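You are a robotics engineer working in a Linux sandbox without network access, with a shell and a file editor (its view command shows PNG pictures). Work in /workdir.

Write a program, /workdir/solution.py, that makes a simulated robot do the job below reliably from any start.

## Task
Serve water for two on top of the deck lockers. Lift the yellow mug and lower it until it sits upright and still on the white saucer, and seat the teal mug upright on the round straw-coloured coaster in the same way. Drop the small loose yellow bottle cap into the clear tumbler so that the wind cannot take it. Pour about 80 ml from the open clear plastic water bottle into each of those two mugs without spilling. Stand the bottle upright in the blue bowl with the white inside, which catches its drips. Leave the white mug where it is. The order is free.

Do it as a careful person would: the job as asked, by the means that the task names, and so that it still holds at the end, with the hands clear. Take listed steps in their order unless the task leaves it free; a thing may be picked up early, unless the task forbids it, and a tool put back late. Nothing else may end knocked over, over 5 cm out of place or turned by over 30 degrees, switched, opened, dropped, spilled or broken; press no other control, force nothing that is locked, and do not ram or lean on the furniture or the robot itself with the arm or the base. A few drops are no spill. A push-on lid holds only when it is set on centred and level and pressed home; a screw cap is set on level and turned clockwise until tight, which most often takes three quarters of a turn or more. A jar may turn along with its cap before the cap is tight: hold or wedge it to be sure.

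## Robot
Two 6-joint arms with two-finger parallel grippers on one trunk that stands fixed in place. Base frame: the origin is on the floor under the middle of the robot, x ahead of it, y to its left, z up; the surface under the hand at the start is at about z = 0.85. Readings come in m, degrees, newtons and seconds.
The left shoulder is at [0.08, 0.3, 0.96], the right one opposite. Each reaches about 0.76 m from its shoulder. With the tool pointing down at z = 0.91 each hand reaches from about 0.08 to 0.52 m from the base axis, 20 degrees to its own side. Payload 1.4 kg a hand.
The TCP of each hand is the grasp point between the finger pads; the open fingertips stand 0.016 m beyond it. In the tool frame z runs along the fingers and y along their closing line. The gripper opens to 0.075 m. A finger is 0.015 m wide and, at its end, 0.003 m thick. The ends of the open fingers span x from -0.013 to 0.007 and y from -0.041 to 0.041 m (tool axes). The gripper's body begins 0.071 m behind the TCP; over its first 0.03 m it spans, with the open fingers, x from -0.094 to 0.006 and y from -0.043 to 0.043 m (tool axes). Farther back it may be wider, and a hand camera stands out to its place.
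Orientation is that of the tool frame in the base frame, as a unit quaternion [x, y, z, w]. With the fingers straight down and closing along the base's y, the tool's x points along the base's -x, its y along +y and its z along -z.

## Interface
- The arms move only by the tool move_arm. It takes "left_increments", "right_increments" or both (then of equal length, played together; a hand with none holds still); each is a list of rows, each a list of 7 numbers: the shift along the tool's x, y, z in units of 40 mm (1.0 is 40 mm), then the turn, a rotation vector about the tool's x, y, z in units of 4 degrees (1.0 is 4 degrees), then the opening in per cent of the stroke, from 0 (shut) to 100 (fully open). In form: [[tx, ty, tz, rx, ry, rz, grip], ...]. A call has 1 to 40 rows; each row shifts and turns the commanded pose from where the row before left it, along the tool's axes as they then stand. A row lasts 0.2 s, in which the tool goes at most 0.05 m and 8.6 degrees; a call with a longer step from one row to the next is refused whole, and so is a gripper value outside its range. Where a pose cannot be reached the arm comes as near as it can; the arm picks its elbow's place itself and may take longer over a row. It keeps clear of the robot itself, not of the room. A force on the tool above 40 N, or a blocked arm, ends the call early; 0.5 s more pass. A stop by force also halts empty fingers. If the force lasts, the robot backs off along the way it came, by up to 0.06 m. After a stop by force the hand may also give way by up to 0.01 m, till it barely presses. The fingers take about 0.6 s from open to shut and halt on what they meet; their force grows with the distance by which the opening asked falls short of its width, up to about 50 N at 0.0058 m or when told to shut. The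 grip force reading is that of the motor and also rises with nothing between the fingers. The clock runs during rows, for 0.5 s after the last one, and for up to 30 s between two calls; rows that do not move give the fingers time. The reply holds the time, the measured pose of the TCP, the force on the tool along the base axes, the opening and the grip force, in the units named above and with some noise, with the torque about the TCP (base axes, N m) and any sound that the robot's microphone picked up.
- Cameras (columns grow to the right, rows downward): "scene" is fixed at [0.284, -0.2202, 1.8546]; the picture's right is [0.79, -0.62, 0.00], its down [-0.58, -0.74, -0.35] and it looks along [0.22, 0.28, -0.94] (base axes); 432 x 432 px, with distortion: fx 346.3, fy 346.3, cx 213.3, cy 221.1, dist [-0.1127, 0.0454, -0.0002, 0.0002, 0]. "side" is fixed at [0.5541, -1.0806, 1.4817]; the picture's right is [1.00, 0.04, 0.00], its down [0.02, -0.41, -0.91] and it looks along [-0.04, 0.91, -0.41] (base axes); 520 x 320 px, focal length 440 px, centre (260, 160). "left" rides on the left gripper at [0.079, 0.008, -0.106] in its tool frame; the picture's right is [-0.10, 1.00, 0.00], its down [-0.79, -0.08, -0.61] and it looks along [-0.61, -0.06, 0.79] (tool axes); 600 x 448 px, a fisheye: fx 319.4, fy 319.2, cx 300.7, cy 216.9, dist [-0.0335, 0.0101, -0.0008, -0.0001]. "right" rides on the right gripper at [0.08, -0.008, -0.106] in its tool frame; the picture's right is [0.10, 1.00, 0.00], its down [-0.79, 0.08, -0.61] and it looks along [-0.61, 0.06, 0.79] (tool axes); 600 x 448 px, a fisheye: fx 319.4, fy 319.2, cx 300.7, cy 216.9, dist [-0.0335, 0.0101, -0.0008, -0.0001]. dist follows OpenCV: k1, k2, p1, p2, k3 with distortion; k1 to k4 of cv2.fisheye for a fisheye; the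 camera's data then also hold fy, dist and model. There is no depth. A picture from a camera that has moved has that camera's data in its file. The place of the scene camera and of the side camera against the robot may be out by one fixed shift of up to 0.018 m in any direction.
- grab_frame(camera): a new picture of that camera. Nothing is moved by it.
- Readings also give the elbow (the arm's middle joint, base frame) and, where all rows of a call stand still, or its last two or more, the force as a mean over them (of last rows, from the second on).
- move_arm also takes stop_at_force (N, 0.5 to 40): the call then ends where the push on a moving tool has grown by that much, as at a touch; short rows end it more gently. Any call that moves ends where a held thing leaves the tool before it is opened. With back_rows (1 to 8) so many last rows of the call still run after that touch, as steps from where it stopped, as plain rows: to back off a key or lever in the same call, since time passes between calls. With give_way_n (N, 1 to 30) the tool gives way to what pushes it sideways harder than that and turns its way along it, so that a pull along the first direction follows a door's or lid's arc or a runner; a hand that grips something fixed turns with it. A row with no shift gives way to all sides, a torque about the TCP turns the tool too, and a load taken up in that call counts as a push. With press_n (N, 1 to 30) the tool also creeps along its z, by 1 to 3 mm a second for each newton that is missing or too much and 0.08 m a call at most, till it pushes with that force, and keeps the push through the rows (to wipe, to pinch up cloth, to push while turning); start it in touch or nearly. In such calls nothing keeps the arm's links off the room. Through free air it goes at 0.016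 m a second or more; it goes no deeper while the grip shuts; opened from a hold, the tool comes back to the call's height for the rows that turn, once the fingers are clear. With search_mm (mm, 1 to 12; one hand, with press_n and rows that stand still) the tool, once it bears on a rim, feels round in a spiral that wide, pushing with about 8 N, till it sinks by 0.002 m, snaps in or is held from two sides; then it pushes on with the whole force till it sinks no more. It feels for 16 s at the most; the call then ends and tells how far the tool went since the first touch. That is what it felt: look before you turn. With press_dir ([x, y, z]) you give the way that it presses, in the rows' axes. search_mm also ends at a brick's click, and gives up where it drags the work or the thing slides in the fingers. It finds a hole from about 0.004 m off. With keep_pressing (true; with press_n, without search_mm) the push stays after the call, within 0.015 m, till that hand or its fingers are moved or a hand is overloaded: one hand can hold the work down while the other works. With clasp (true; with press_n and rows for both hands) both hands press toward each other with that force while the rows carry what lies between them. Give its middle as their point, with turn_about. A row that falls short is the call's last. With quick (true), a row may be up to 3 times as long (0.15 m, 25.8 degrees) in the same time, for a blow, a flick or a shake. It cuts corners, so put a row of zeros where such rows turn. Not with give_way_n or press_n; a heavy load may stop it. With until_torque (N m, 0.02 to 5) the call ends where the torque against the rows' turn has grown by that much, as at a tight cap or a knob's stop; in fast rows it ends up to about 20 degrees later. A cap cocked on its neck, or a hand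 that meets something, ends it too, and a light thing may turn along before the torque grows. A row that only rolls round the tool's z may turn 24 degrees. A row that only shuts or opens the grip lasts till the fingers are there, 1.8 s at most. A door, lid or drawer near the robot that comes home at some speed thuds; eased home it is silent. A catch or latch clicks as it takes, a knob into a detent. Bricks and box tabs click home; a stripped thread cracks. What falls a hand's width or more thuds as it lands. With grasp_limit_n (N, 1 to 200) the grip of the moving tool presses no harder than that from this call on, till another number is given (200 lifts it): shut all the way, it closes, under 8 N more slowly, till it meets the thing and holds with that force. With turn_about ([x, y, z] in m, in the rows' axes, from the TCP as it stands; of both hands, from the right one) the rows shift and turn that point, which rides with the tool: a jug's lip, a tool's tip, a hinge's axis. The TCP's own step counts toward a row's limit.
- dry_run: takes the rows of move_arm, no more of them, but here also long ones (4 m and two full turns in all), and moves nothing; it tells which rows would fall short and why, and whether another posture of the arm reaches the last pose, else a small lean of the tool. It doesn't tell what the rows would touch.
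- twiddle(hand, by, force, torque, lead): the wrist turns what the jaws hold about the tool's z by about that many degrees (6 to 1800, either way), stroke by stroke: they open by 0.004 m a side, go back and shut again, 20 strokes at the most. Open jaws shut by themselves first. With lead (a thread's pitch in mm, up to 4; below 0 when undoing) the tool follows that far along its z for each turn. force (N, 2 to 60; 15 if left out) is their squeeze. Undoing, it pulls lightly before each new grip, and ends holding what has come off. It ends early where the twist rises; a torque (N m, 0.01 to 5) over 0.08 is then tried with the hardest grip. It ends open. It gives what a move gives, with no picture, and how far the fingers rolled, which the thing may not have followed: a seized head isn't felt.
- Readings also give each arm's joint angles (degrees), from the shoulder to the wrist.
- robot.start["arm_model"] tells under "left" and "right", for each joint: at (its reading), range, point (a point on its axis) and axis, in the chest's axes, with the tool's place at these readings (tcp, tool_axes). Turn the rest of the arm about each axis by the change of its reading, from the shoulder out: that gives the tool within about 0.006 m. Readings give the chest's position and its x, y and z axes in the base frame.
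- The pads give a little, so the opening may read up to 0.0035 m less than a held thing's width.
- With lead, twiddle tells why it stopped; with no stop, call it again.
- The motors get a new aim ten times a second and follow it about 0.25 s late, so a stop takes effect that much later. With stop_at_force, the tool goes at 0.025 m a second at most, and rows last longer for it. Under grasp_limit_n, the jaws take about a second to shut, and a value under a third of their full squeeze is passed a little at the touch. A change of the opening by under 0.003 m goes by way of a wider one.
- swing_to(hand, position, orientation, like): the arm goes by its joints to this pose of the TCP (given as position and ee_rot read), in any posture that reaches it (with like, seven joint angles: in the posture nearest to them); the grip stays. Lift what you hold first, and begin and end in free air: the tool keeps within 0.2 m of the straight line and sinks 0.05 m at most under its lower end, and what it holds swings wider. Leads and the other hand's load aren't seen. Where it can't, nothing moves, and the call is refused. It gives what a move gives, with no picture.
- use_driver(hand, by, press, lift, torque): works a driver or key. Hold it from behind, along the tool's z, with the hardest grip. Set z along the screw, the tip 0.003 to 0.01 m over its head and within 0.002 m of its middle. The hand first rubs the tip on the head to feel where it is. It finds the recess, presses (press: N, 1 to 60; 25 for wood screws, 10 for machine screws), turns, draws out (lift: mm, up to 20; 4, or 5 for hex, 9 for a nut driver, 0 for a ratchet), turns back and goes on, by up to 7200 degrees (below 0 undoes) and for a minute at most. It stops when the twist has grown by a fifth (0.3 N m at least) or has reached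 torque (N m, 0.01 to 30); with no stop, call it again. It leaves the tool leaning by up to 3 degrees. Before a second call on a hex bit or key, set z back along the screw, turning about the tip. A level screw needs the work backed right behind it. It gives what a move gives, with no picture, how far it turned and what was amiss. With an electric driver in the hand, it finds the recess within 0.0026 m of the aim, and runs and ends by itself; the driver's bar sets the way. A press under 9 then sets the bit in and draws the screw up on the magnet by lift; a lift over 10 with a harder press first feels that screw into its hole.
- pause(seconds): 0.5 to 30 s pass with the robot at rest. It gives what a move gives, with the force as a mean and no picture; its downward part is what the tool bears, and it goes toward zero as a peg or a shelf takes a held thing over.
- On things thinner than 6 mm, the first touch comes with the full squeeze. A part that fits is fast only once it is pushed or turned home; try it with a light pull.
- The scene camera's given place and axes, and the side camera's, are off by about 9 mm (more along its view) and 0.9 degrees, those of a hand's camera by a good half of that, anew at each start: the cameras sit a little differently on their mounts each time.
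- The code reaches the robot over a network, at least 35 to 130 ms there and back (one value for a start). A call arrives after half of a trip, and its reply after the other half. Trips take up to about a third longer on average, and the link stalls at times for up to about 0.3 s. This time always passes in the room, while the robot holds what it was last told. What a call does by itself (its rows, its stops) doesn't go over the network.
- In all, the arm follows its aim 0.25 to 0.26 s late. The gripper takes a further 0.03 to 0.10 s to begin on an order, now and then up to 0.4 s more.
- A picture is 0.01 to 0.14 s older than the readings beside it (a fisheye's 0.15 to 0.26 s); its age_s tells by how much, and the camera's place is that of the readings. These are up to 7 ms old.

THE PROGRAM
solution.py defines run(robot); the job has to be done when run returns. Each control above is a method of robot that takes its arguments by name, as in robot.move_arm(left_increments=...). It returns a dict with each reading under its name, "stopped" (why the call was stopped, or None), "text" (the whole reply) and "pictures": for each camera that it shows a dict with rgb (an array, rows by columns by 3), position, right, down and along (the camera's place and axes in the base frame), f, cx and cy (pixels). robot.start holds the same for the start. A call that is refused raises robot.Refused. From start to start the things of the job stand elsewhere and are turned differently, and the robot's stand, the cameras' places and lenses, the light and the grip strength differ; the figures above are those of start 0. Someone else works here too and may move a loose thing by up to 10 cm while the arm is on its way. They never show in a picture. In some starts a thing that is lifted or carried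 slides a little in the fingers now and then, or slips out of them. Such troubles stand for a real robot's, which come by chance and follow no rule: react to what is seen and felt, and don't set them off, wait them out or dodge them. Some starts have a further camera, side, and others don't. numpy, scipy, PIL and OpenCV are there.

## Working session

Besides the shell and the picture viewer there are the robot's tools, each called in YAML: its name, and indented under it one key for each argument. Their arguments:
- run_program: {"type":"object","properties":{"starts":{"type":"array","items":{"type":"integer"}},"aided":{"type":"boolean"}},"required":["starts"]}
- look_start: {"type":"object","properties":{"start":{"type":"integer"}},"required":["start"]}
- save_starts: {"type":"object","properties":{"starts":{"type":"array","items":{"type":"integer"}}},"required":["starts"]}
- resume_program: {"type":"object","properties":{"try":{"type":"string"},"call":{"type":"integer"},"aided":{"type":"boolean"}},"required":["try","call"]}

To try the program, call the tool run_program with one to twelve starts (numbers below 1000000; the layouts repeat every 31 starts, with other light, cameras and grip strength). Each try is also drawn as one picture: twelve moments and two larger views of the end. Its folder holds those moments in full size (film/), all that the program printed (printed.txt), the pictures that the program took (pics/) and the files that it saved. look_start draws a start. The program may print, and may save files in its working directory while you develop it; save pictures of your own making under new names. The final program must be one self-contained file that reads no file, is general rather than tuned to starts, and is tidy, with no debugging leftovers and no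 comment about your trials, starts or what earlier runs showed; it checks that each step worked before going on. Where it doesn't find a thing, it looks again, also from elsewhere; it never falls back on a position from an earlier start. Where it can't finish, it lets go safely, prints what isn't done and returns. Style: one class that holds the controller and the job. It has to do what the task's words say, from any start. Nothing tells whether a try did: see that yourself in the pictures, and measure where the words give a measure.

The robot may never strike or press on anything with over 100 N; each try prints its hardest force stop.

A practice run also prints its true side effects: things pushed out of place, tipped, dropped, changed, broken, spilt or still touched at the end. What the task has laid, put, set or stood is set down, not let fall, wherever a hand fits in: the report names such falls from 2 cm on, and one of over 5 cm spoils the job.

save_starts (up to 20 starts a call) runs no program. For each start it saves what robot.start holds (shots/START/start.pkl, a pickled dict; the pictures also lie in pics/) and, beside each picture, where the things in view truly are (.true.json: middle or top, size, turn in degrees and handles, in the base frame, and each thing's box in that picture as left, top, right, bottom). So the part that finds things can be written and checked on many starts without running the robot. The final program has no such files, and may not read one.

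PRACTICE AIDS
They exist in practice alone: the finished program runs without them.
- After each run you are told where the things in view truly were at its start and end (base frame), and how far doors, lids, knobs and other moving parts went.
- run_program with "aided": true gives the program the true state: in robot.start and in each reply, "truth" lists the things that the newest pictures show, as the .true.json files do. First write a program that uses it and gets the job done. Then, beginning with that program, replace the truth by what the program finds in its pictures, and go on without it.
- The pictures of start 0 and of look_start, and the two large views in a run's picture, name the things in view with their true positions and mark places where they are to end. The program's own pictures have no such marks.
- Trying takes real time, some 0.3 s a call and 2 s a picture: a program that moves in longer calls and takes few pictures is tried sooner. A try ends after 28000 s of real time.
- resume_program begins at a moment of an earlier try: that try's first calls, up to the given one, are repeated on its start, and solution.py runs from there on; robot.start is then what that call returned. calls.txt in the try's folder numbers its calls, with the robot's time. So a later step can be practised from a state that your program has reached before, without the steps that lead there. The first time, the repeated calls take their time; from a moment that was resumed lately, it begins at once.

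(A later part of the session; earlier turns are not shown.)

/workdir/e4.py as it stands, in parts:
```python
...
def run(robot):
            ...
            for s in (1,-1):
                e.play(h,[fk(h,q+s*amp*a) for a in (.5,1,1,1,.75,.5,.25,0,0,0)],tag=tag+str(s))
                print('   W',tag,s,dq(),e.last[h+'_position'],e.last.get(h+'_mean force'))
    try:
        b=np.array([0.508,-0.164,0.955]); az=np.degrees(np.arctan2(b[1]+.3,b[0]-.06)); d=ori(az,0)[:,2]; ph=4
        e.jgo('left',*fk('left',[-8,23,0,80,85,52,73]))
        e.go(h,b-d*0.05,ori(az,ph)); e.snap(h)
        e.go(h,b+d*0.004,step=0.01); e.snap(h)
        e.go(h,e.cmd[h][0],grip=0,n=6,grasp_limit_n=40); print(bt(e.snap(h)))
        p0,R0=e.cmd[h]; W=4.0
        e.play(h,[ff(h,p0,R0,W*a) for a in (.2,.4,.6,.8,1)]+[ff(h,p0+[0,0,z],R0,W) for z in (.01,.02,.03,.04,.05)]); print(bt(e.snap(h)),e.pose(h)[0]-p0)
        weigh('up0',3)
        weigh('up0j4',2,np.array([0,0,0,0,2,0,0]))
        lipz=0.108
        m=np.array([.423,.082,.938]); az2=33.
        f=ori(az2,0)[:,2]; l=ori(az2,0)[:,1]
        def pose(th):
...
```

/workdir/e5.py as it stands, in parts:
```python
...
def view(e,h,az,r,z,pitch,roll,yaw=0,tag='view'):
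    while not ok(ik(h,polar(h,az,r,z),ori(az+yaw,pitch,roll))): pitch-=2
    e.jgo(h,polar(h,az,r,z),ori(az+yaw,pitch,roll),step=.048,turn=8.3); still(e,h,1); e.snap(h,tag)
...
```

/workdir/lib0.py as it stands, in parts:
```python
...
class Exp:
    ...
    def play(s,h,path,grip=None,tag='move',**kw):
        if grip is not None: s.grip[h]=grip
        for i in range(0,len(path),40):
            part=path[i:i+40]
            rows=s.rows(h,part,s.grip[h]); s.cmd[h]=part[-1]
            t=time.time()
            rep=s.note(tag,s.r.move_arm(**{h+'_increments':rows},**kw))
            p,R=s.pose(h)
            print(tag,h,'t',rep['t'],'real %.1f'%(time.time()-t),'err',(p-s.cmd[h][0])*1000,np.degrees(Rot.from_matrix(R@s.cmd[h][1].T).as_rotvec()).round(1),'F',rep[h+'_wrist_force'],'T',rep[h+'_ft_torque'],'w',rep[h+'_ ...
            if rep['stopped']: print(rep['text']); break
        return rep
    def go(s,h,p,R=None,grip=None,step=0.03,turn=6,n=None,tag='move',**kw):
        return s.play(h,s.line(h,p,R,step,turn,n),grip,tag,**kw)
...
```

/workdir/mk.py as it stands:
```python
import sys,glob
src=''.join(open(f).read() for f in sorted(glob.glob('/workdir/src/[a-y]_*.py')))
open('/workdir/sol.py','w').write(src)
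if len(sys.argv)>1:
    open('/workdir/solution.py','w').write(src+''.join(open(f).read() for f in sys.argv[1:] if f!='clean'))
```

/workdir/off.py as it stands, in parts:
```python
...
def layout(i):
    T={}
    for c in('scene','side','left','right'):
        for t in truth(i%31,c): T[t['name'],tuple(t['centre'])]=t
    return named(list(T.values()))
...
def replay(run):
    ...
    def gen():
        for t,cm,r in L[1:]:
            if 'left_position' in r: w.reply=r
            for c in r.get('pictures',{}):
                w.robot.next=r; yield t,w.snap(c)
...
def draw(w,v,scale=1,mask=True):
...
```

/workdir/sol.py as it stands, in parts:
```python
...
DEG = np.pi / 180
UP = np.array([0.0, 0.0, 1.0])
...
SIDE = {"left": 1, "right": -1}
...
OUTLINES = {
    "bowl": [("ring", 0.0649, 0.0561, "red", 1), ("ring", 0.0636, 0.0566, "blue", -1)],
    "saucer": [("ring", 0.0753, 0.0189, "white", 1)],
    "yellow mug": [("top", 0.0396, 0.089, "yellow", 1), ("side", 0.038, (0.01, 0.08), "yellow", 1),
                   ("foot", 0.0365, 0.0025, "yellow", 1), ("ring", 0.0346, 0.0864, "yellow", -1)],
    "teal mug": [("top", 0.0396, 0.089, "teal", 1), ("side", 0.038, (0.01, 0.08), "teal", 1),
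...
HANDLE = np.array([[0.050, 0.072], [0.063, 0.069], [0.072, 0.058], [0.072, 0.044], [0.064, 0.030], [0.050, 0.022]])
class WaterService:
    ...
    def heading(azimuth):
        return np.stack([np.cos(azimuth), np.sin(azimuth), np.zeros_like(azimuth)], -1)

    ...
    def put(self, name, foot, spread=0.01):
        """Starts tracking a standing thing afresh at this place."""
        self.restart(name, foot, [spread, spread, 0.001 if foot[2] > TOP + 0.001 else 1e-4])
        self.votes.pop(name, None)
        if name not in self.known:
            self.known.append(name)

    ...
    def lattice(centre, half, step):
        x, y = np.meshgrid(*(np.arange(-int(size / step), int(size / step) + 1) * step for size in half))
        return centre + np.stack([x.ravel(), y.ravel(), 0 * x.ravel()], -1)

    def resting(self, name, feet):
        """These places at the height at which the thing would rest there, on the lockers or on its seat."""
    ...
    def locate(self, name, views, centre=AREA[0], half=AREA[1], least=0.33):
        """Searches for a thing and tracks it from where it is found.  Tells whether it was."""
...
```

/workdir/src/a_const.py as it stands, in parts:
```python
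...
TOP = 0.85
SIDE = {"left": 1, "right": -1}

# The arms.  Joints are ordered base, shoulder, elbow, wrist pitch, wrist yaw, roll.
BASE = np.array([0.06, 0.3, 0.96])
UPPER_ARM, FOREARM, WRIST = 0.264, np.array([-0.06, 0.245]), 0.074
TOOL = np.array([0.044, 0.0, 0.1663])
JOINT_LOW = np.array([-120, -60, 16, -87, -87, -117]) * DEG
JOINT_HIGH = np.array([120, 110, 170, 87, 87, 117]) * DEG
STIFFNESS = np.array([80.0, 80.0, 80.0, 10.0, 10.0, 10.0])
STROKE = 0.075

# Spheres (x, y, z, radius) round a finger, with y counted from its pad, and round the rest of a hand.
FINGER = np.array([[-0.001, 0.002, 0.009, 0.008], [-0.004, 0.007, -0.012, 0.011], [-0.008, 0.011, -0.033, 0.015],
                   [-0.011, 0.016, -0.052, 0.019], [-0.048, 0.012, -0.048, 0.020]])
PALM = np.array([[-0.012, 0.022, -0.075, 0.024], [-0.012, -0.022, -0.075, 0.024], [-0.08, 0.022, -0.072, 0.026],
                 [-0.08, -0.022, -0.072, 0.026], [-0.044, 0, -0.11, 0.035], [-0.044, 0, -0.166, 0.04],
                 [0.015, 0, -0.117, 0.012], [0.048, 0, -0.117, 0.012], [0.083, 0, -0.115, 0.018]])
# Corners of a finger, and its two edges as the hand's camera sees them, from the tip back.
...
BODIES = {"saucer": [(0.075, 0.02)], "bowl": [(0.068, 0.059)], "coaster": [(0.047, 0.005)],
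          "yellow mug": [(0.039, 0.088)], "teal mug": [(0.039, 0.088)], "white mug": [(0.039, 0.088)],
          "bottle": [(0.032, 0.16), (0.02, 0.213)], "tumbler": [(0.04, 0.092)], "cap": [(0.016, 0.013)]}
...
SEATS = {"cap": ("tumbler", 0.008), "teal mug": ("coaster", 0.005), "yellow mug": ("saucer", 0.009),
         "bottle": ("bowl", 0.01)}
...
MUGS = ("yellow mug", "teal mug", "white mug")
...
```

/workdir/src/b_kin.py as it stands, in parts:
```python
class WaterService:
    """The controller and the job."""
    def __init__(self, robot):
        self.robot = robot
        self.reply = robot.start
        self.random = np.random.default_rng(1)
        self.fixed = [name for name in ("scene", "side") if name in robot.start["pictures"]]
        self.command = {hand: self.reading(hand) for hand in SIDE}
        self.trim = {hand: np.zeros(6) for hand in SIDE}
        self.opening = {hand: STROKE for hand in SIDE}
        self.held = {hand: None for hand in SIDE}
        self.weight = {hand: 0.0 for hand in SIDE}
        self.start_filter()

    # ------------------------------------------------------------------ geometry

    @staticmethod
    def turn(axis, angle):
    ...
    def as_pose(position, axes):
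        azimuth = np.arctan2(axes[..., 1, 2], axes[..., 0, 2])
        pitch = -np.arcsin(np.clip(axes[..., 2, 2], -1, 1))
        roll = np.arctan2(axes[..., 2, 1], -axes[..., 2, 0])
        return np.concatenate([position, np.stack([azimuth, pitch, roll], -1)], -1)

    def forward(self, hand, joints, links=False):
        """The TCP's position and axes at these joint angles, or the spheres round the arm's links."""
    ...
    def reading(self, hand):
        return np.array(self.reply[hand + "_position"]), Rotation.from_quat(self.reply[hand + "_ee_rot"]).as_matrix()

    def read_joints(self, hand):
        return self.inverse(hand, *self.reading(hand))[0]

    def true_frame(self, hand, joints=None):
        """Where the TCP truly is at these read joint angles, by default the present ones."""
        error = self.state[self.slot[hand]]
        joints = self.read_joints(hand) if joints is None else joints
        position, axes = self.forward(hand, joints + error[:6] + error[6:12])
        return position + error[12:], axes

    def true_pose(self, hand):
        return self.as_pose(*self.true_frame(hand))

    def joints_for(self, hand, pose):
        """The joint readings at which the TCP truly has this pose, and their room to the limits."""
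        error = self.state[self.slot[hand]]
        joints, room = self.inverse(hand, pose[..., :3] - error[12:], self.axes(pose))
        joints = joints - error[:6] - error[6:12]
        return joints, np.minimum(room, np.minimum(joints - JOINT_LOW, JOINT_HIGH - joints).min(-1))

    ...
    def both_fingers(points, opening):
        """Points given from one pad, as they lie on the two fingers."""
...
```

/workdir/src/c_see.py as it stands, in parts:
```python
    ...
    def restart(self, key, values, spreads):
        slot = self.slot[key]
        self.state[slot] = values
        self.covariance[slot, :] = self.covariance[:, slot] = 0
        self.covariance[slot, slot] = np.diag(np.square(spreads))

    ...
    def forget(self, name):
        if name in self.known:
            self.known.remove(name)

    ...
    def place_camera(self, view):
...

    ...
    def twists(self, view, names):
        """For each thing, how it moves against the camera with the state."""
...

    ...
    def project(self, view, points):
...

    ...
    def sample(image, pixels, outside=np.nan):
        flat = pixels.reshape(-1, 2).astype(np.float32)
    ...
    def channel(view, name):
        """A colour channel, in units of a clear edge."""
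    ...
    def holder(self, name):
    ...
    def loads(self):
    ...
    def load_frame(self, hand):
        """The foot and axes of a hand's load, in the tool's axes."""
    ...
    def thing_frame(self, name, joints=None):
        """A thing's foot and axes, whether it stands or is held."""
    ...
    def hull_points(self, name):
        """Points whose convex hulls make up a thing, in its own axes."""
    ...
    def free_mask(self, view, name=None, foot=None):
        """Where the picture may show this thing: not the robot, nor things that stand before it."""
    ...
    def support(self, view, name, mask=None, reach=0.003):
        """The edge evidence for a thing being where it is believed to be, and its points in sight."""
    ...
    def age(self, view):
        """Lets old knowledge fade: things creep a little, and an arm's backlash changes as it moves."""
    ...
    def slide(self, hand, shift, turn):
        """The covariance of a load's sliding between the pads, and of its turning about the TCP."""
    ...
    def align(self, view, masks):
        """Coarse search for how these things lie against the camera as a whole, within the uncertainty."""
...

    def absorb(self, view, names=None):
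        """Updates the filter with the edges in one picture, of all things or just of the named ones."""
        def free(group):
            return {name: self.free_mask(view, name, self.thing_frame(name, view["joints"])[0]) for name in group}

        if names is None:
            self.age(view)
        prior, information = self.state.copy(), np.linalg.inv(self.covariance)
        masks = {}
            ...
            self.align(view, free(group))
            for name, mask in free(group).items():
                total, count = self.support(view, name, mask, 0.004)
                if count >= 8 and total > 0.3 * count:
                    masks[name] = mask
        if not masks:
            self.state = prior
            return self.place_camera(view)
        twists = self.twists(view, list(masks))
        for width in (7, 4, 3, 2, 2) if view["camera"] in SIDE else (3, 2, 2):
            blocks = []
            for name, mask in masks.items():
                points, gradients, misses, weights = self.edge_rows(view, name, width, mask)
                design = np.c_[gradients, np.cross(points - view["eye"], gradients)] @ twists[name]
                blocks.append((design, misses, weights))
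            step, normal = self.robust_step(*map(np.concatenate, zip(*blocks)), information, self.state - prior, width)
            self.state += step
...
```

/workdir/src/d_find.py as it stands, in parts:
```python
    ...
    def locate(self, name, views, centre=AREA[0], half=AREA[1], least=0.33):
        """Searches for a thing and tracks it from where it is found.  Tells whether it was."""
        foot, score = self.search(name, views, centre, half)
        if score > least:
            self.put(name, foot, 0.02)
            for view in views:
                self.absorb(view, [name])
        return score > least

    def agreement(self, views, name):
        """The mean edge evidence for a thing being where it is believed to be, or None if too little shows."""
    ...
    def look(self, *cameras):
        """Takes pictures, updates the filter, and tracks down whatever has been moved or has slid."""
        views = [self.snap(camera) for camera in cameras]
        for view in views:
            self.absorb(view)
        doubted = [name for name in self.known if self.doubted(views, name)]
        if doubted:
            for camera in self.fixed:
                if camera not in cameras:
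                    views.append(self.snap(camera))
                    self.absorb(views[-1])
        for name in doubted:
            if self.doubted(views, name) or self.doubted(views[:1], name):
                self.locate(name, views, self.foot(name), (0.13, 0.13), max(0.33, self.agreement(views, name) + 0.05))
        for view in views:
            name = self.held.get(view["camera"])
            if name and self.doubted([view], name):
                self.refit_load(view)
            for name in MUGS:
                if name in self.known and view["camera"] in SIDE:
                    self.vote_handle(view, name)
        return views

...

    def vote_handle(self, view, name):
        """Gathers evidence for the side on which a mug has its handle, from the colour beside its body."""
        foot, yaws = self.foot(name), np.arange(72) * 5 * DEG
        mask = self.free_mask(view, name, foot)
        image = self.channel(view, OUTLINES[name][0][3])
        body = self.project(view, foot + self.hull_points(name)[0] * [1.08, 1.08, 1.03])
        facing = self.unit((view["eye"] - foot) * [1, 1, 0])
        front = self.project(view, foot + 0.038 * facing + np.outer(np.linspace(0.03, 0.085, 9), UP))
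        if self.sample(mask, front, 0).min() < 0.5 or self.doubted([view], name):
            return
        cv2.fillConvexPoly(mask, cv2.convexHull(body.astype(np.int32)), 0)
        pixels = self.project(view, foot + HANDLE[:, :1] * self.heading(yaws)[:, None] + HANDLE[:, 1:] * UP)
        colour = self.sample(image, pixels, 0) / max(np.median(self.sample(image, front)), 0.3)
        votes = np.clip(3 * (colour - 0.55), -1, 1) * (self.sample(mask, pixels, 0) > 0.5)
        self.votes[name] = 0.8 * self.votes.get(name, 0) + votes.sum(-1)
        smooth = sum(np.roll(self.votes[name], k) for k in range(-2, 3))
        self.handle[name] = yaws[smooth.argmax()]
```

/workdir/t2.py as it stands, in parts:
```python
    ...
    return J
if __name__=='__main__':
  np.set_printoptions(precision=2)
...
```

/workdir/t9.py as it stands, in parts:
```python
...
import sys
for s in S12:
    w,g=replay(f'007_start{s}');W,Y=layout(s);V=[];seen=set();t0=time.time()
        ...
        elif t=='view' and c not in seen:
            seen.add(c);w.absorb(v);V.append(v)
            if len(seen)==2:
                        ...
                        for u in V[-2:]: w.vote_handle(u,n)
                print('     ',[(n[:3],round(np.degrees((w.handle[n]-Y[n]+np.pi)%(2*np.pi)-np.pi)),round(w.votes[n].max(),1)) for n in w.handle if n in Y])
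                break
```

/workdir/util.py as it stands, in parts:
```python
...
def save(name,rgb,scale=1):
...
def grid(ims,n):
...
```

View /workdir/v/a.png

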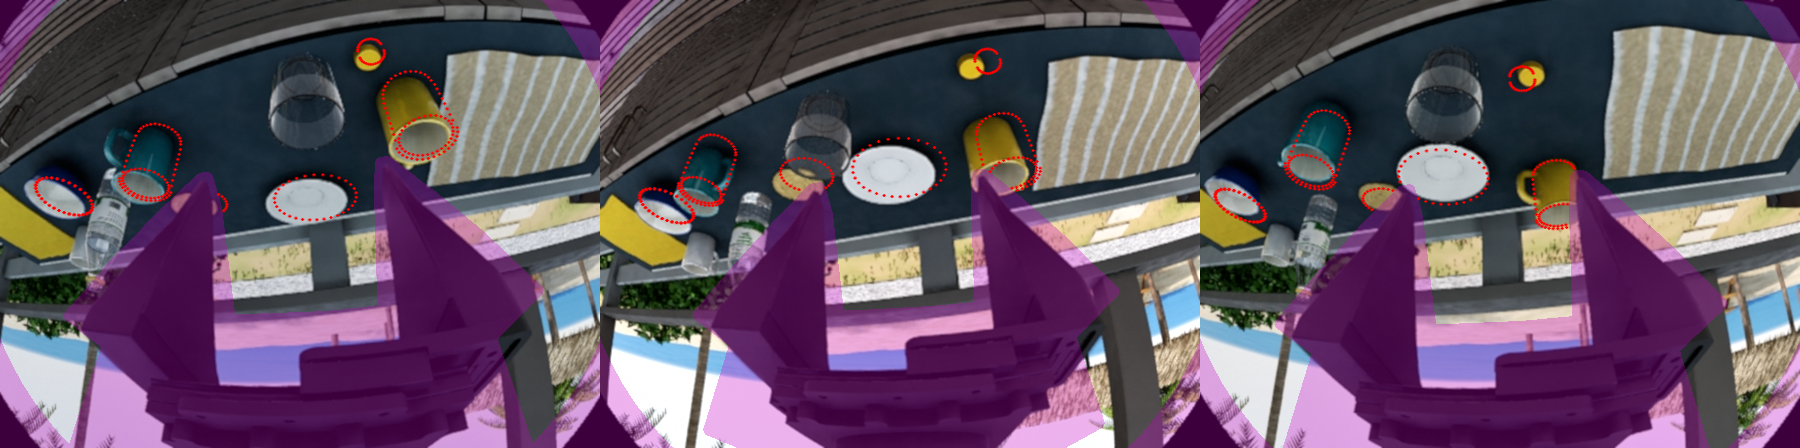

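```bash
cd /workdir; sed -i 's/round(w.votes\[n\].max(),1)/round(float(w.votes[n].max()),1)/' t9.py; python t9.py
```

```text
0 bow  10 90/76/91 sau   8 99/94/97 yel   9 59/76/53 tea  10 64/75/76 coa  10 89/81/90 bot  10 55/67/67 whi  12 96/79/81 cap  10 98/98/-- tum  10 99/94/63 18.3
      [('yel', -1, 6.0), ('tea', -3, 4.2)]
1 bow  10 92/89/84/98 sau  12 99/99/95/98 yel  13 77/81/79/55 tea  12 61/57/63/63 coa  11 92/91/81/83 bot  10 55/57/69/65 whi   0 91/50/74/58 cap  12 99/99/97/94 tum  12 99/97/71/46 24.0
      [('yel', 16, 0.0), ('tea', 2, 5.4)]
3 bow  12 93/96/12/94 sau  14 99/99/99/99 yel  15 70/65/80/50 tea  13 59/57/74/68 coa  14 93/94/87/88 bot  12 40/51/68/76 whi  12 96/85/73/-- cap  14 99/96/98/93 tum  14 99/55/80/61 24.5
      [('yel', 8, 0.8), ('tea', 2, 3.5)]
5 bow   2 97/87/56/99 sau   3 99/99/99/99 yel   2 69/78/70/64 tea   2 70/76/79/83 coa   3 93/92/88/94 bot   3 54/64/45/77 whi   3 96/75/73/81 cap   2 98/99/99/98 tum   3 99/83/94/83 23.9
      [('yel', 2, 2.8), ('tea', -10, 1.1), ('whi', 10, 3.8)]
8 bow  14 86/37/96 sau  19 99/99/99 yel  21 53/69/55 tea  14 61/73/59 coa  19 89/81/-- bot  16 69/74/80 whi  16 91/74/92 cap  18 99/98/-- tum  17 86/75/32 16.8
      [('yel', -1, 2.5), ('tea', 1, 3.0), ('whi', -150, 3.3)]
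9 bow  12 92/96/73/95 sau   7 99/99/99/99 yel   6 72/68/73/49 tea  10 68/59/73/54 coa   9 90/91/--/82 bot  10 54/58/73/67 whi  13 95/--/--/88 cap   5 99/97/98/93 tum   7 99/64/95/63 20.0
      [('yel', 42, 0.8), ('tea', 1, 1.0)]
12 bow   2 92/51/96 sau   4 99/99/-- yel   3 59/71/52 tea   2 45/75/62 coa   3 93/87/86 bot   2 36/61/70 whi   3 98/--/77 cap   3 99/98/-- tum   4 99/95/66 18.7
      [('yel', 4, 5.5), ('tea', -10, 1.4)]
17 bow   1 95/85/16/97 sau   3 99/91/21/99 yel   2 67/70/ 4/45 tea   3 59/69/ 6/58 coa   2 87/90/--/-- bot  25 21/11/71/ 0 whi   2 95/58/ 0/89 cap   2 98/94/48/91 tum   2 83/69/-4/59 22.7
      [('tea', 6, 2.9)]
21 bow  15 91/63/46/93 sau  15 99/99/99/99 yel  15 62/74/--/62 tea  15 48/68/55/33 coa  14 88/95/--/79 bot  15 36/53/63/64 whi  14 96/59/--/-- cap  15 98/99/97/93 tum  14 98/99/88/86 20.8
      [('yel', 8, 0.0), ('tea', -179, 0.0)]
24 bow   1 93/84/98 sau   6 99/90/99 yel   7 39/79/39 tea   4 63/77/59 coa   4 92/83/86 bot   2 71/53/73 whi   1 91/80/87 cap   8 99/94/92 tum 118 71/ 0/11 14.4
      [('tea', 0, 3.9), ('whi', 5, 1.5)]
27 bow   9 96/89/ 2/96 sau   8 99/99/23/99 yel   8 72/82/ 4/51 tea   8 64/62/ 8/70 coa   8 95/93/10/86 bot  19 27/ 3/87/-8 whi   9 94/37/23/86 cap   7 99/99/31/94 tum   7 83/98/-10/41 15.7
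      [('yel', -5, 0.0), ('tea', -7, 0.6)]
30 bow   5 94/60/96 sau   7 99/99/99 yel   8 68/65/53 tea   5 63/69/61 coa   7 93/82/81 bot   7 36/75/71 whi   8 87/75/74 cap   7 99/98/-- tum   7 99/84/47 19.0
      [('yel', -2, 3.2), ('tea', -1, 4.0), ('whi', -75, 2.8)]
```

```bash
cd /workdir; python - <<'E'
s=open('src/d_find.py').read()
i=s.index('    def vote_handle')
s=s[:i]+'''    def vote_handle(self, view, name):
        """Gathers evidence for the side on which a mug has its handle, from the colour beside its body."""
        foot, yaws = self.foot(name), np.arange(72) * 5 * DEG
        mask, image = self.free_mask(view, name, foot), self.channel(view, OUTLINES[name][0][3])
        rim = self.project(view, foot + 0.037 * self.heading(yaws) + 0.086 * UP)
        shows = self.sample(mask, rim, 0) > 0.5
        if shows.sum() < 20 or (self.agreement([view], name) or 0) < 0.35:
            return
        body = self.project(view, foot + self.hull_points(name)[0] * [1.08, 1.08, 1.03])
        cv2.fillConvexPoly(mask, cv2.convexHull(body.astype(np.int32)), 0)
        pixels = self.project(view, foot + HANDLE[:, :1] * self.heading(yaws)[:, None] + HANDLE[:, 1:] * UP)
        colour = self.sample(image, pixels, 0) / max(np.percentile(self.sample(image, rim[shows]), 70), 0.3)
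        votes = np.clip(3 * (colour - 0.6), -1, 1) * (self.sample(mask, pixels, 0) > 0.5)
        self.votes[name] = 0.9 * self.votes.get(name, 0) + votes.sum(-1)
        self.handle[name] = yaws[sum(np.roll(self.votes[name], k) for k in (-1, 0, 1)).argmax()]

'''
s=s.replace('''if name in self.known and view["camera"] in SIDE:''','if name in self.known:')
open('src/d_find.py','w').write(s)
s=open('t9.py').read()
s=s.replace("seen.add(c);","seen.add(c);w.seen_at['left']=v['joints']['left'] if c=='right' else w.seen_at['left'];").replace("V[-2:]","V")
open('t9.py','w').write(s)
E
python mk.py; OMP_NUM_THREADS=1 python t9.py
```

```text
0 bow  10 90/76/91 sau   8 99/94/97 yel   9 59/74/53 tea  10 64/77/76 coa  10 89/81/90 bot  10 54/67/67 whi  12 96/78/81 cap  10 98/98/-- tum  10 99/94/63 16.8
      [('yel', -1, 7.8), ('tea', -3, 10.0), ('whi', 0, 3.6)]
1 bow  10 92/89/84/98 sau  12 99/99/96/98 yel  13 77/81/79/55 tea  12 61/57/63/63 coa  11 92/91/81/83 bot  10 55/57/69/65 whi   0 91/50/74/58 cap  12 99/99/97/94 tum  12 99/97/71/46 20.0
      [('yel', 1, 14.0), ('tea', -3, 10.4)]
3 bow  12 93/96/14/94 sau  14 99/99/99/99 yel  15 70/65/81/50 tea  13 60/57/74/68 coa  14 93/94/87/88 bot  13 28/51/68/76 whi  12 96/85/73/-- cap  15 99/96/98/93 tum  14 99/55/80/61 17.8
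      [('yel', -2, 11.7), ('tea', 2, 11.4), ('whi', 0, 4.1)]
5 bow   2 97/87/55/99 sau   3 99/99/99/99 yel   3 69/79/74/64 tea   2 70/76/79/83 coa   3 93/92/88/94 bot   3 54/64/44/77 whi   3 97/75/74/81 cap   2 98/99/99/98 tum   3 99/83/94/83 24.2
      [('yel', 2, 11.9), ('tea', 0, 7.4), ('whi', 0, 8.1)]
8 bow  14 86/37/96 sau  19 99/99/99 yel  21 53/75/55 tea  14 61/75/59 coa  19 89/81/-- bot  16 69/74/80 whi  17 91/74/92 cap  18 99/98/-- tum  17 86/76/31 15.6
      [('yel', 4, 7.8), ('tea', 1, 6.5), ('whi', -120, 2.4)]
9 bow  12 92/96/74/95 sau   7 99/99/99/99 yel   6 72/68/77/49 tea  10 68/59/73/54 coa   9 90/91/--/82 bot  10 54/58/72/67 whi  13 95/--/--/88 cap   5 99/97/98/92 tum   7 99/64/95/63 20.6
      [('yel', 2, 12.3), ('tea', 1, 6.9), ('whi', -15, 2.9)]
12 bow   2 92/49/96 sau   3 99/98/-- yel   3 60/77/52 tea   2 45/74/62 coa   2 93/87/86 bot   2 36/62/70 whi   3 98/--/77 cap   3 99/98/-- tum   4 99/93/65 17.3
      [('yel', -1, 14.4), ('tea', 0, 5.9), ('whi', 0, 3.7)]
17 bow   1 95/85/86/97 sau   3 99/91/97/99 yel   2 67/70/81/45 tea   2 61/69/59/58 coa   1 87/90/--/-- bot  25 19/11/ 1/ 0 whi   2 95/58/60/89 cap   2 98/94/98/91 tum   2 83/69/93/59 16.7
      [('yel', -2, 8.8), ('tea', 1, 12.2), ('whi', 0, nan)]
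21 bow  15 91/63/46/93 sau  15 99/99/99/99 yel  15 63/74/--/62 tea  15 48/68/55/33 coa  15 88/95/--/79 bot  15 36/53/63/64 whi  14 96/59/--/-- cap  15 98/99/97/93 tum  15 98/99/88/86 17.0
      [('yel', -2, 6.9), ('tea', 1, 10.3), ('whi', 0, 7.3)]
24 bow   1 93/86/98 sau   6 99/94/99 yel   7 40/83/38 tea   4 63/78/59 coa   3 92/84/86 bot   2 71/53/73 whi   1 91/80/87 cap   7 99/97/92 tum 118 70/-2/12 15.2
      [('yel', 0, 3.9), ('tea', 0, 6.4), ('whi', -60, 0.4)]
27 bow   8 96/89/ 6/96 sau   7 99/99/29/99 yel   7 71/81/ 3/51 tea   7 62/61/11/70 coa   7 95/93/13/86 bot  18 30/10/86/-8 whi   8 92/37/23/86 cap   6 99/99/42/94 tum   7 83/98/-16/41 19.9
      [('yel', 0, 10.1), ('tea', -2, 5.5), ('whi', 0, 6.9)]
30 bow   5 94/60/96 sau   7 99/99/99 yel   9 68/65/53 tea   4 63/69/62 coa   7 93/82/81 bot   7 36/75/71 whi   8 88/75/74 cap   7 99/98/-- tum   6 99/83/47 14.3
      [('yel', -2, 7.6), ('tea', -1, 7.9), ('whi', 0, nan)]
```

```bash
cd /workdir; python - <<'E'
s=open('src/c_see.py').read()
i=s.index('    def absorb');j=s.index('        twists = self.twists(view, list(masks))')
s=s[:i]+'''    def masks(self, view, names):
        return {name: self.free_mask(view, name, self.thing_frame(name, view["joints"])[0]) for name in names}

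    def absorb(self, view):
        """Updates the filter with one new picture."""
        self.age(view)
        prior = self.state.copy()
        for group in [self.known] + [[name] for name in self.loads()]:
            self.align(view, self.masks(view, group))
        self.fit(view, self.known + self.loads(), prior)

    def fit(self, view, names, prior):
        """Fits the state to the edges of those of the named things that show where they are expected."""
        information, masks = np.linalg.inv(self.covariance), self.masks(view, names)
        for name in names:
            total, count = self.support(view, name, masks[name], 0.004)
            if count < 8 or total < 0.35 * count:
                del masks[name]
        if not masks:
            self.state = prior
            return self.place_camera(view)
'''+s[j:]
open('src/c_see.py','w').write(s)
s=open('src/d_find.py').read()
s=s.replace('''            for view in views:
                self.absorb(view, [name])
''','''            for view in sorted(views, key=lambda view: -(self.agreement([view], name) or 0)):
                self.place_camera(view)
                self.fit(view, [name], self.state.copy())
''')
s=s.replace('''        self.absorb(view, [name])
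        if (self''','''        self.align(view, self.masks(view, [name]))
        self.fit(view, [name], before[0].copy())
        if (self''')
s=s.replace('''        rim = self.project(view, foot + 0.037 * self.heading(yaws) + 0.086 * UP)
        shows = self.sample(mask, rim, 0) > 0.5
''','''        rim = self.project(view, foot + 0.037 * self.heading(yaws) + 0.086 * UP)
        shows = self.sample(mask, rim, 0) > 0.99
''').replace("self.sample(image, rim[shows])","self.sample(image, rim[shows], 0)")
open('src/d_find.py','w').write(s)
E
python mk.py; sed 's/for s in S12/for s in (17,27,3)/' t9.py > t9b.py; cat >> t9b.py <<'E'
    if s==27: save('a.png',grid([draw(w,u,1) for u in V],2))
E
OMP_NUM_THREADS=1 python t9b.py
```

```text
17 bow   2 95/87/86/97 sau   4 99/90/96/99 yel   2 68/70/77/45 tea   3 61/69/60/58 coa   3 87/90/--/-- bot   2 30/65/69/66 whi   3 95/59/57/89 cap   2 98/94/98/91 tum   2 83/69/94/58 17.4
      [('yel', -2, 8.6), ('tea', 1, 12.1), ('whi', -165, 1.8)]
27 bow   8 96/90/57/96 sau   7 99/99/99/99 yel   7 71/81/88/52 tea   7 64/62/53/70 coa   7 95/93/89/86 bot   7 29/67/85/65 whi   8 94/31/66/86 cap   7 99/99/98/94 tum   7 83/98/57/43 18.2
      [('yel', 0, 9.2), ('tea', -2, 6.8), ('whi', 0, 5.0)]
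3 bow  12 93/96/11/94 sau  14 99/99/99/99 yel  14 70/65/81/50 tea  12 61/57/74/68 coa  13 93/94/87/88 bot  12  4/51/68/76 whi  12 96/85/71/-- cap  14 99/96/98/93 tum  14 99/55/81/61 19.4
      [('yel', -2, 11.9), ('tea', 2, 11.3), ('whi', 0, 4.1)]
```

```bash
cd /workdir; cat > src/e_plan.py <<'E'
    # ------------------------------------------------------------------ planning

    def handle_spheres(self, yaw):
        centres = HANDLE[1:5, :1] * self.heading(np.asarray(yaw))[..., None, :] + HANDLE[1:5, 1:] * UP
        return np.concatenate([centres, np.full(centres.shape[:-1] + (1,), 0.011)], -1)

    def hand_spheres(self, opening, name=None, load=None):
        """Spheres round a hand and the thing that it carries, in the tool's axes."""
        spheres = [self.both_fingers(FINGER, opening), PALM]
        if name:
            edge = self.heading(np.arange(8) * np.pi / 4) * (BODIES[name][0][0] - 0.008) + 0.01 * UP
            parts = [np.c_[edge, np.full(8, 0.01)]]
            parts += [[(0, 0, z, radius)] for radius, height in BODIES[name]
                      for z in np.arange(height - radius / 2, radius, -0.03)]
            parts = np.concatenate(parts + ([self.handle_spheres(self.handle[name])] if name in self.handle else []))
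            spheres.append(np.c_[load[0] + parts[:, :3] @ load[1].T, parts[:, 3]])
        return np.concatenate(spheres)

    def own_spheres(self, hand):
        name = self.held[hand]
        return self.hand_spheres(self.reply[hand + "_width"], name, name and self.load_frame(hand))

    def arm_spheres(self, hand, poses, spheres):
        """The spheres round a whole arm at these poses, in the base frame, and the joints' room."""
        joints, room = self.joints_for(hand, poses)
        links, radii = self.forward(hand, joints, links=True)
        centres = np.concatenate([poses[..., None, :3] + spheres[:, :3] @ self.axes(poses).swapaxes(-1, -2), links], -2)
        radii = np.broadcast_to(np.r_[spheres[:, 3], radii][:, None], centres.shape[:-1] + (1,))
        return np.concatenate([centres, radii], -1), room

    def obstacles(self, hand=None, skip=(), gone=()):
        """Upright cylinders (x, y, radius, top) and spheres to keep off.  A skipped mug leaves its handle;
        with a hand, the other arm counts too."""
        names = [name for name in self.known if name not in gone]
        cylinders = [(*self.foot(name)[:2], radius, self.foot(name)[2] + height)
                     for name in names if name not in skip for radius, height in BODIES[name]]
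        balls = [self.handle_spheres(self.handle[name]) + np.r_[self.foot(name), 0]
                 for name in names if name in self.handle]
        if hand:
            other = OTHER[hand]
            balls.append(self.arm_spheres(other, self.true_pose(other), self.own_spheres(other))[0] + [0, 0, 0, 0.01])
        return np.reshape(cylinders, (-1, 4)), np.concatenate(balls + [np.zeros((0, 4))])

    def gaps(self, spheres, obstacles):
        """The least distance of each set of spheres from the obstacles, the lockers and the railing."""
        x, y, z, radius = np.moveaxis(np.float32(spheres), -1, 0)
        railing = max([0.81] + [self.foot(name)[0] + BODIES[name][0][0] + 0.02 for name in self.known])
        gaps = np.minimum(z - TOP + 0.005, railing - x)
        for cx, cy, size, top in np.float32(obstacles[0]):
            out, over = np.hypot(x - cx, y - cy) - size, z - top
            gaps = np.minimum(gaps, np.where((out > 0) & (over > 0), np.hypot(out, over), np.maximum(out, over)))
        for cx, cy, cz, size in np.float32(obstacles[1]):
            gaps = np.minimum(gaps, np.sqrt((x - cx) ** 2 + (y - cy) ** 2 + (z - cz) ** 2) - size)
        return (gaps - radius).min(-1)

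    def clearance(self, hand, poses, spheres, obstacles):
        """How far the arm keeps from everything at each pose; negative too where a pose is out of reach."""
        spheres, room = self.arm_spheres(hand, poses, spheres)
        gaps = self.gaps(spheres, obstacles)
        return np.where(room > 0, gaps, np.minimum(gaps, 0) + 0.2 * room - 0.005)

    def route(self, hand, goal):
        """Poses along a smooth curve to the goal that keeps clear of everything."""
        start, spheres, obstacles = self.true_pose(hand), self.own_spheres(hand), self.obstacles(hand)
        carrying = self.held[hand] is not None

        def curve(bends, count):
            t = np.linspace(0, 1, count)[:, None]
            return start + t * (goal - start) + 3 * t * (1 - t) * ((1 - t) * bends[..., :1, :] + t * bends[..., 1:, :])

        def costs(bends):
            poses = curve(bends, 25)
            gaps = self.clearance(hand, poses, spheres, obstacles)
            steps = np.linalg.norm(np.diff(poses, axis=-2) * SCALE, axis=-1)
            danger = np.maximum(0.03 - gaps, 0) ** 2 + 0.1 * np.maximum(0.005 - gaps, 0)
            height = carrying * np.maximum(poses[..., 1:, 2] - min(start[2], goal[2]), 0)
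            return (steps * (1 + 15 * height) + (steps + 0.004) * 8000 * (danger[..., 1:] + danger[..., :-1])).sum(-1)

        elite = np.zeros((1, 2, 6))
        span = np.clip(np.linalg.norm((goal - start) * SCALE), 0.08, 0.3)
        spread = span * np.array([0.35, 0.35, 0.35, 1.2, 0 if carrying else 1.2, 0])
        if self.clearance(hand, curve(elite[0], 40), spheres, obstacles).min() < 0.028:
            for width in (1, 0.7, 0.45, 0.25, 0.12):
                bends = elite[np.arange(120) % len(elite)] + width * spread * self.random.standard_normal((120, 2, 6))
                bends[:len(elite)] = elite
                elite = bends[np.argsort(costs(bends))[:6]]
        poses = curve(elite[0], 80)
        gaps = self.clearance(hand, poses, spheres, obstacles)
        if gaps.min() < min(0.006, gaps[0] - 0.003, gaps[-1] - 0.003) or gaps[-1] < -0.004:
            raise RuntimeError(f"the {hand} arm has no free way")
        return poses

    def polar(self, hand, azimuth, radius, height, pitch, yaw=0, roll=0):
        """A pose given from the arm's base, in degrees that count outward."""
        angles = np.array([azimuth + yaw, 0, roll]) * SIDE[hand] * DEG + [0, pitch * DEG, 0]
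        place = BASE * [1, SIDE[hand], 0] + radius * self.heading(np.array(azimuth * SIDE[hand] * DEG)) + height * UP
        return np.r_[place, angles]

    @staticmethod
    def bearing(hand, place):
        return np.arctan2(place[1] - BASE[1] * SIDE[hand], place[0] - BASE[0])

    def grasp_poses(self, name, foot, grasps):
        """The pose of each grasp (azimuth, pitch, variant), and the step back from it into free air.
        A mug is pinched at its rim, on the side that the variant's sign gives."""
        azimuth, pitch, variant = np.moveaxis(grasps, -1, 0)
        ahead, angles = self.heading(azimuth), np.stack([azimuth, pitch, 0 * pitch], -1)
        apex = self.axes(np.concatenate([ahead, angles], -1)) @ APEX
        if name == "bottle":
            position, back = foot + 0.004 * ahead + (0.113 + 0.008 * variant[..., None]) * UP, -0.07 * ahead
        elif name == "cap":
            position, back = foot + 0.002 * ahead + 0.001 * UP - apex, 0.035 * UP + 0 * ahead
        else:
            slope = np.tan(pitch)[..., None]
            depth = np.minimum(0.021, 0.04 * slope)
            chord = depth / slope + np.minimum(depth / np.tan(pitch[..., None] + 42 * DEG), 0)
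            wall = 0.0355 * np.sign(variant[..., None]) * np.cross(UP, ahead)
            position, back = foot + wall + chord / 2 * ahead + (0.088 - depth) * UP - apex, (depth + 0.02) * UP
        return np.concatenate([position, angles], -1), np.concatenate([back, 0 * back], -1)

    def contact_clearance(self, hand, name, foot, grasps, obstacles):
        """The clearance of grasps on a thing at this foot, from the step back to the hold and with it lifted."""
        poses, back = self.grasp_poses(name, foot, grasps)
        farther = np.r_[0.01 * self.heading(self.bearing(hand, foot)) + 0.035 * UP, 0, 0, 0]
        poses = np.stack([poses + (name == "cap") * back / 2, poses + back, poses + farther])
        return self.clearance(hand, poses, self.hand_spheres(GRIPS[name][0]), obstacles).min(0)

    def goal_clearance(self, hand, name, goal, grasps, turns, obstacles):
        """The same where the thing has been carried to the goal and turned."""
        gaps = self.contact_clearance(hand, name, goal, grasps + np.multiply.outer(turns, [1, 0, 0]), obstacles)
        if name in self.handle:
            handles = self.handle_spheres(self.handle[name] + turns) + np.r_[goal, 0]
            gaps = np.minimum(gaps, self.gaps(handles, obstacles) + 0.005)
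        return gaps

    def plan_grasp(self, name, goal, count=1500):
        """The merit, hand and grasp that suit best both where a thing stands and where it is to go."""
        foot, (low, high), options = self.foot(name), GRIPS[name][1], []
        here = self.obstacles(skip=[name])
        there = self.obstacles(skip=["tumbler"] * (name == "cap"), gone=[name])
        for hand in ["right"] if name == "bottle" else SIDE:
            yaws = self.random.normal(0, 25 * DEG, (2, count)).clip(-70 * DEG, 70 * DEG)
            grasps = np.c_[self.bearing(hand, foot) + yaws[0], self.random.uniform(low, high, count) * DEG,
                           self.random.uniform(-1, 1, count)]
            turns = self.bearing(hand, goal) + yaws[1] - grasps[:, 0]
            gaps = np.minimum(self.contact_clearance(hand, name, foot, grasps, here),
                              self.goal_clearance(hand, name, goal, grasps, turns, there))
            merits = np.minimum(gaps, 0.012) * 120 + np.minimum(gaps, 0.025) * 30 - 0.12 * (yaws ** 2).sum(0)
            merits -= np.abs(grasps[:, 1] - GRIPS[name][2] * DEG) * 2
            merits[gaps < 0.001] = -np.inf
            options.append((merits.max(), hand, grasps[merits.argmax()]))
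        return max(options, key=lambda option: option[0])

    def carry_poses(self, load, foot, azimuths, tilts=np.eye(3)):
        """The poses at which a load has its foot there and is upright, with the tool at these azimuths; tilts
        turn it further about the foot."""
        spin = np.asarray(azimuths) - np.arctan2(load[1][2, 1], load[1][2, 0])
        axes = tilts @ self.turn(2, spin) @ load[1].T
        return self.as_pose(foot - axes @ load[0], axes)

    def plan_placing(self, hand, goal):
        """The tool's best azimuth for setting its load down at the goal, and the clearance there."""
        name, load = self.held[hand], self.load_frame(hand)
        yaws = np.arange(-70, 71, 2) * DEG
        azimuths = self.bearing(hand, goal) + yaws
        poses = self.carry_poses(load, goal, azimuths)
        back = self.grasp_poses(name, goal, poses[:, 3:])[1]
        obstacles = self.obstacles(skip=[SEATS[name][0]] * (name == "cap"))
        gaps = self.clearance(hand, np.stack([poses, poses + back]), self.hand_spheres(GRIPS[name][0]), obstacles)
        poses[:, 2] += self.hover_height(name, goal)
        above = self.clearance(hand, poses, self.own_spheres(hand), obstacles)
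        gaps = np.minimum(gaps.min(0), above + 0.003)
        best = np.argmax(np.minimum(gaps, 0.025) - 0.004 * yaws ** 2)
        return azimuths[best], gaps[best]

    def hover_height(self, name, goal):
        """How high over the goal a load must be to clear the rim of its seat."""
        seat = SEATS[name][0]
        on_seat = seat in self.known and np.hypot(*(goal - self.foot(seat))[:2]) < 0.03
        return TOP + on_seat * BODIES[seat][0][1] + 0.027 - goal[2]

    def pour_poses(self, load, foot, pours, tilts):
        """The right hand's poses for pours (azimuth, direction, drop) into a mug at this foot, at these tilts."""
        azimuth, direction, drop = (column[..., None] for column in np.moveaxis(pours, -1, 0))
        toward, sine, cosine = self.heading(direction), np.sin(tilts)[:, None], np.cos(tilts)[:, None]
        height = drop[..., None] + np.maximum(0.088, 0.213 * cosine + 0.018 * sine)
        lip = foot + height * UP - np.interp(tilts, [0, 40 * DEG], [0.1, 0.012])[:, None] * toward
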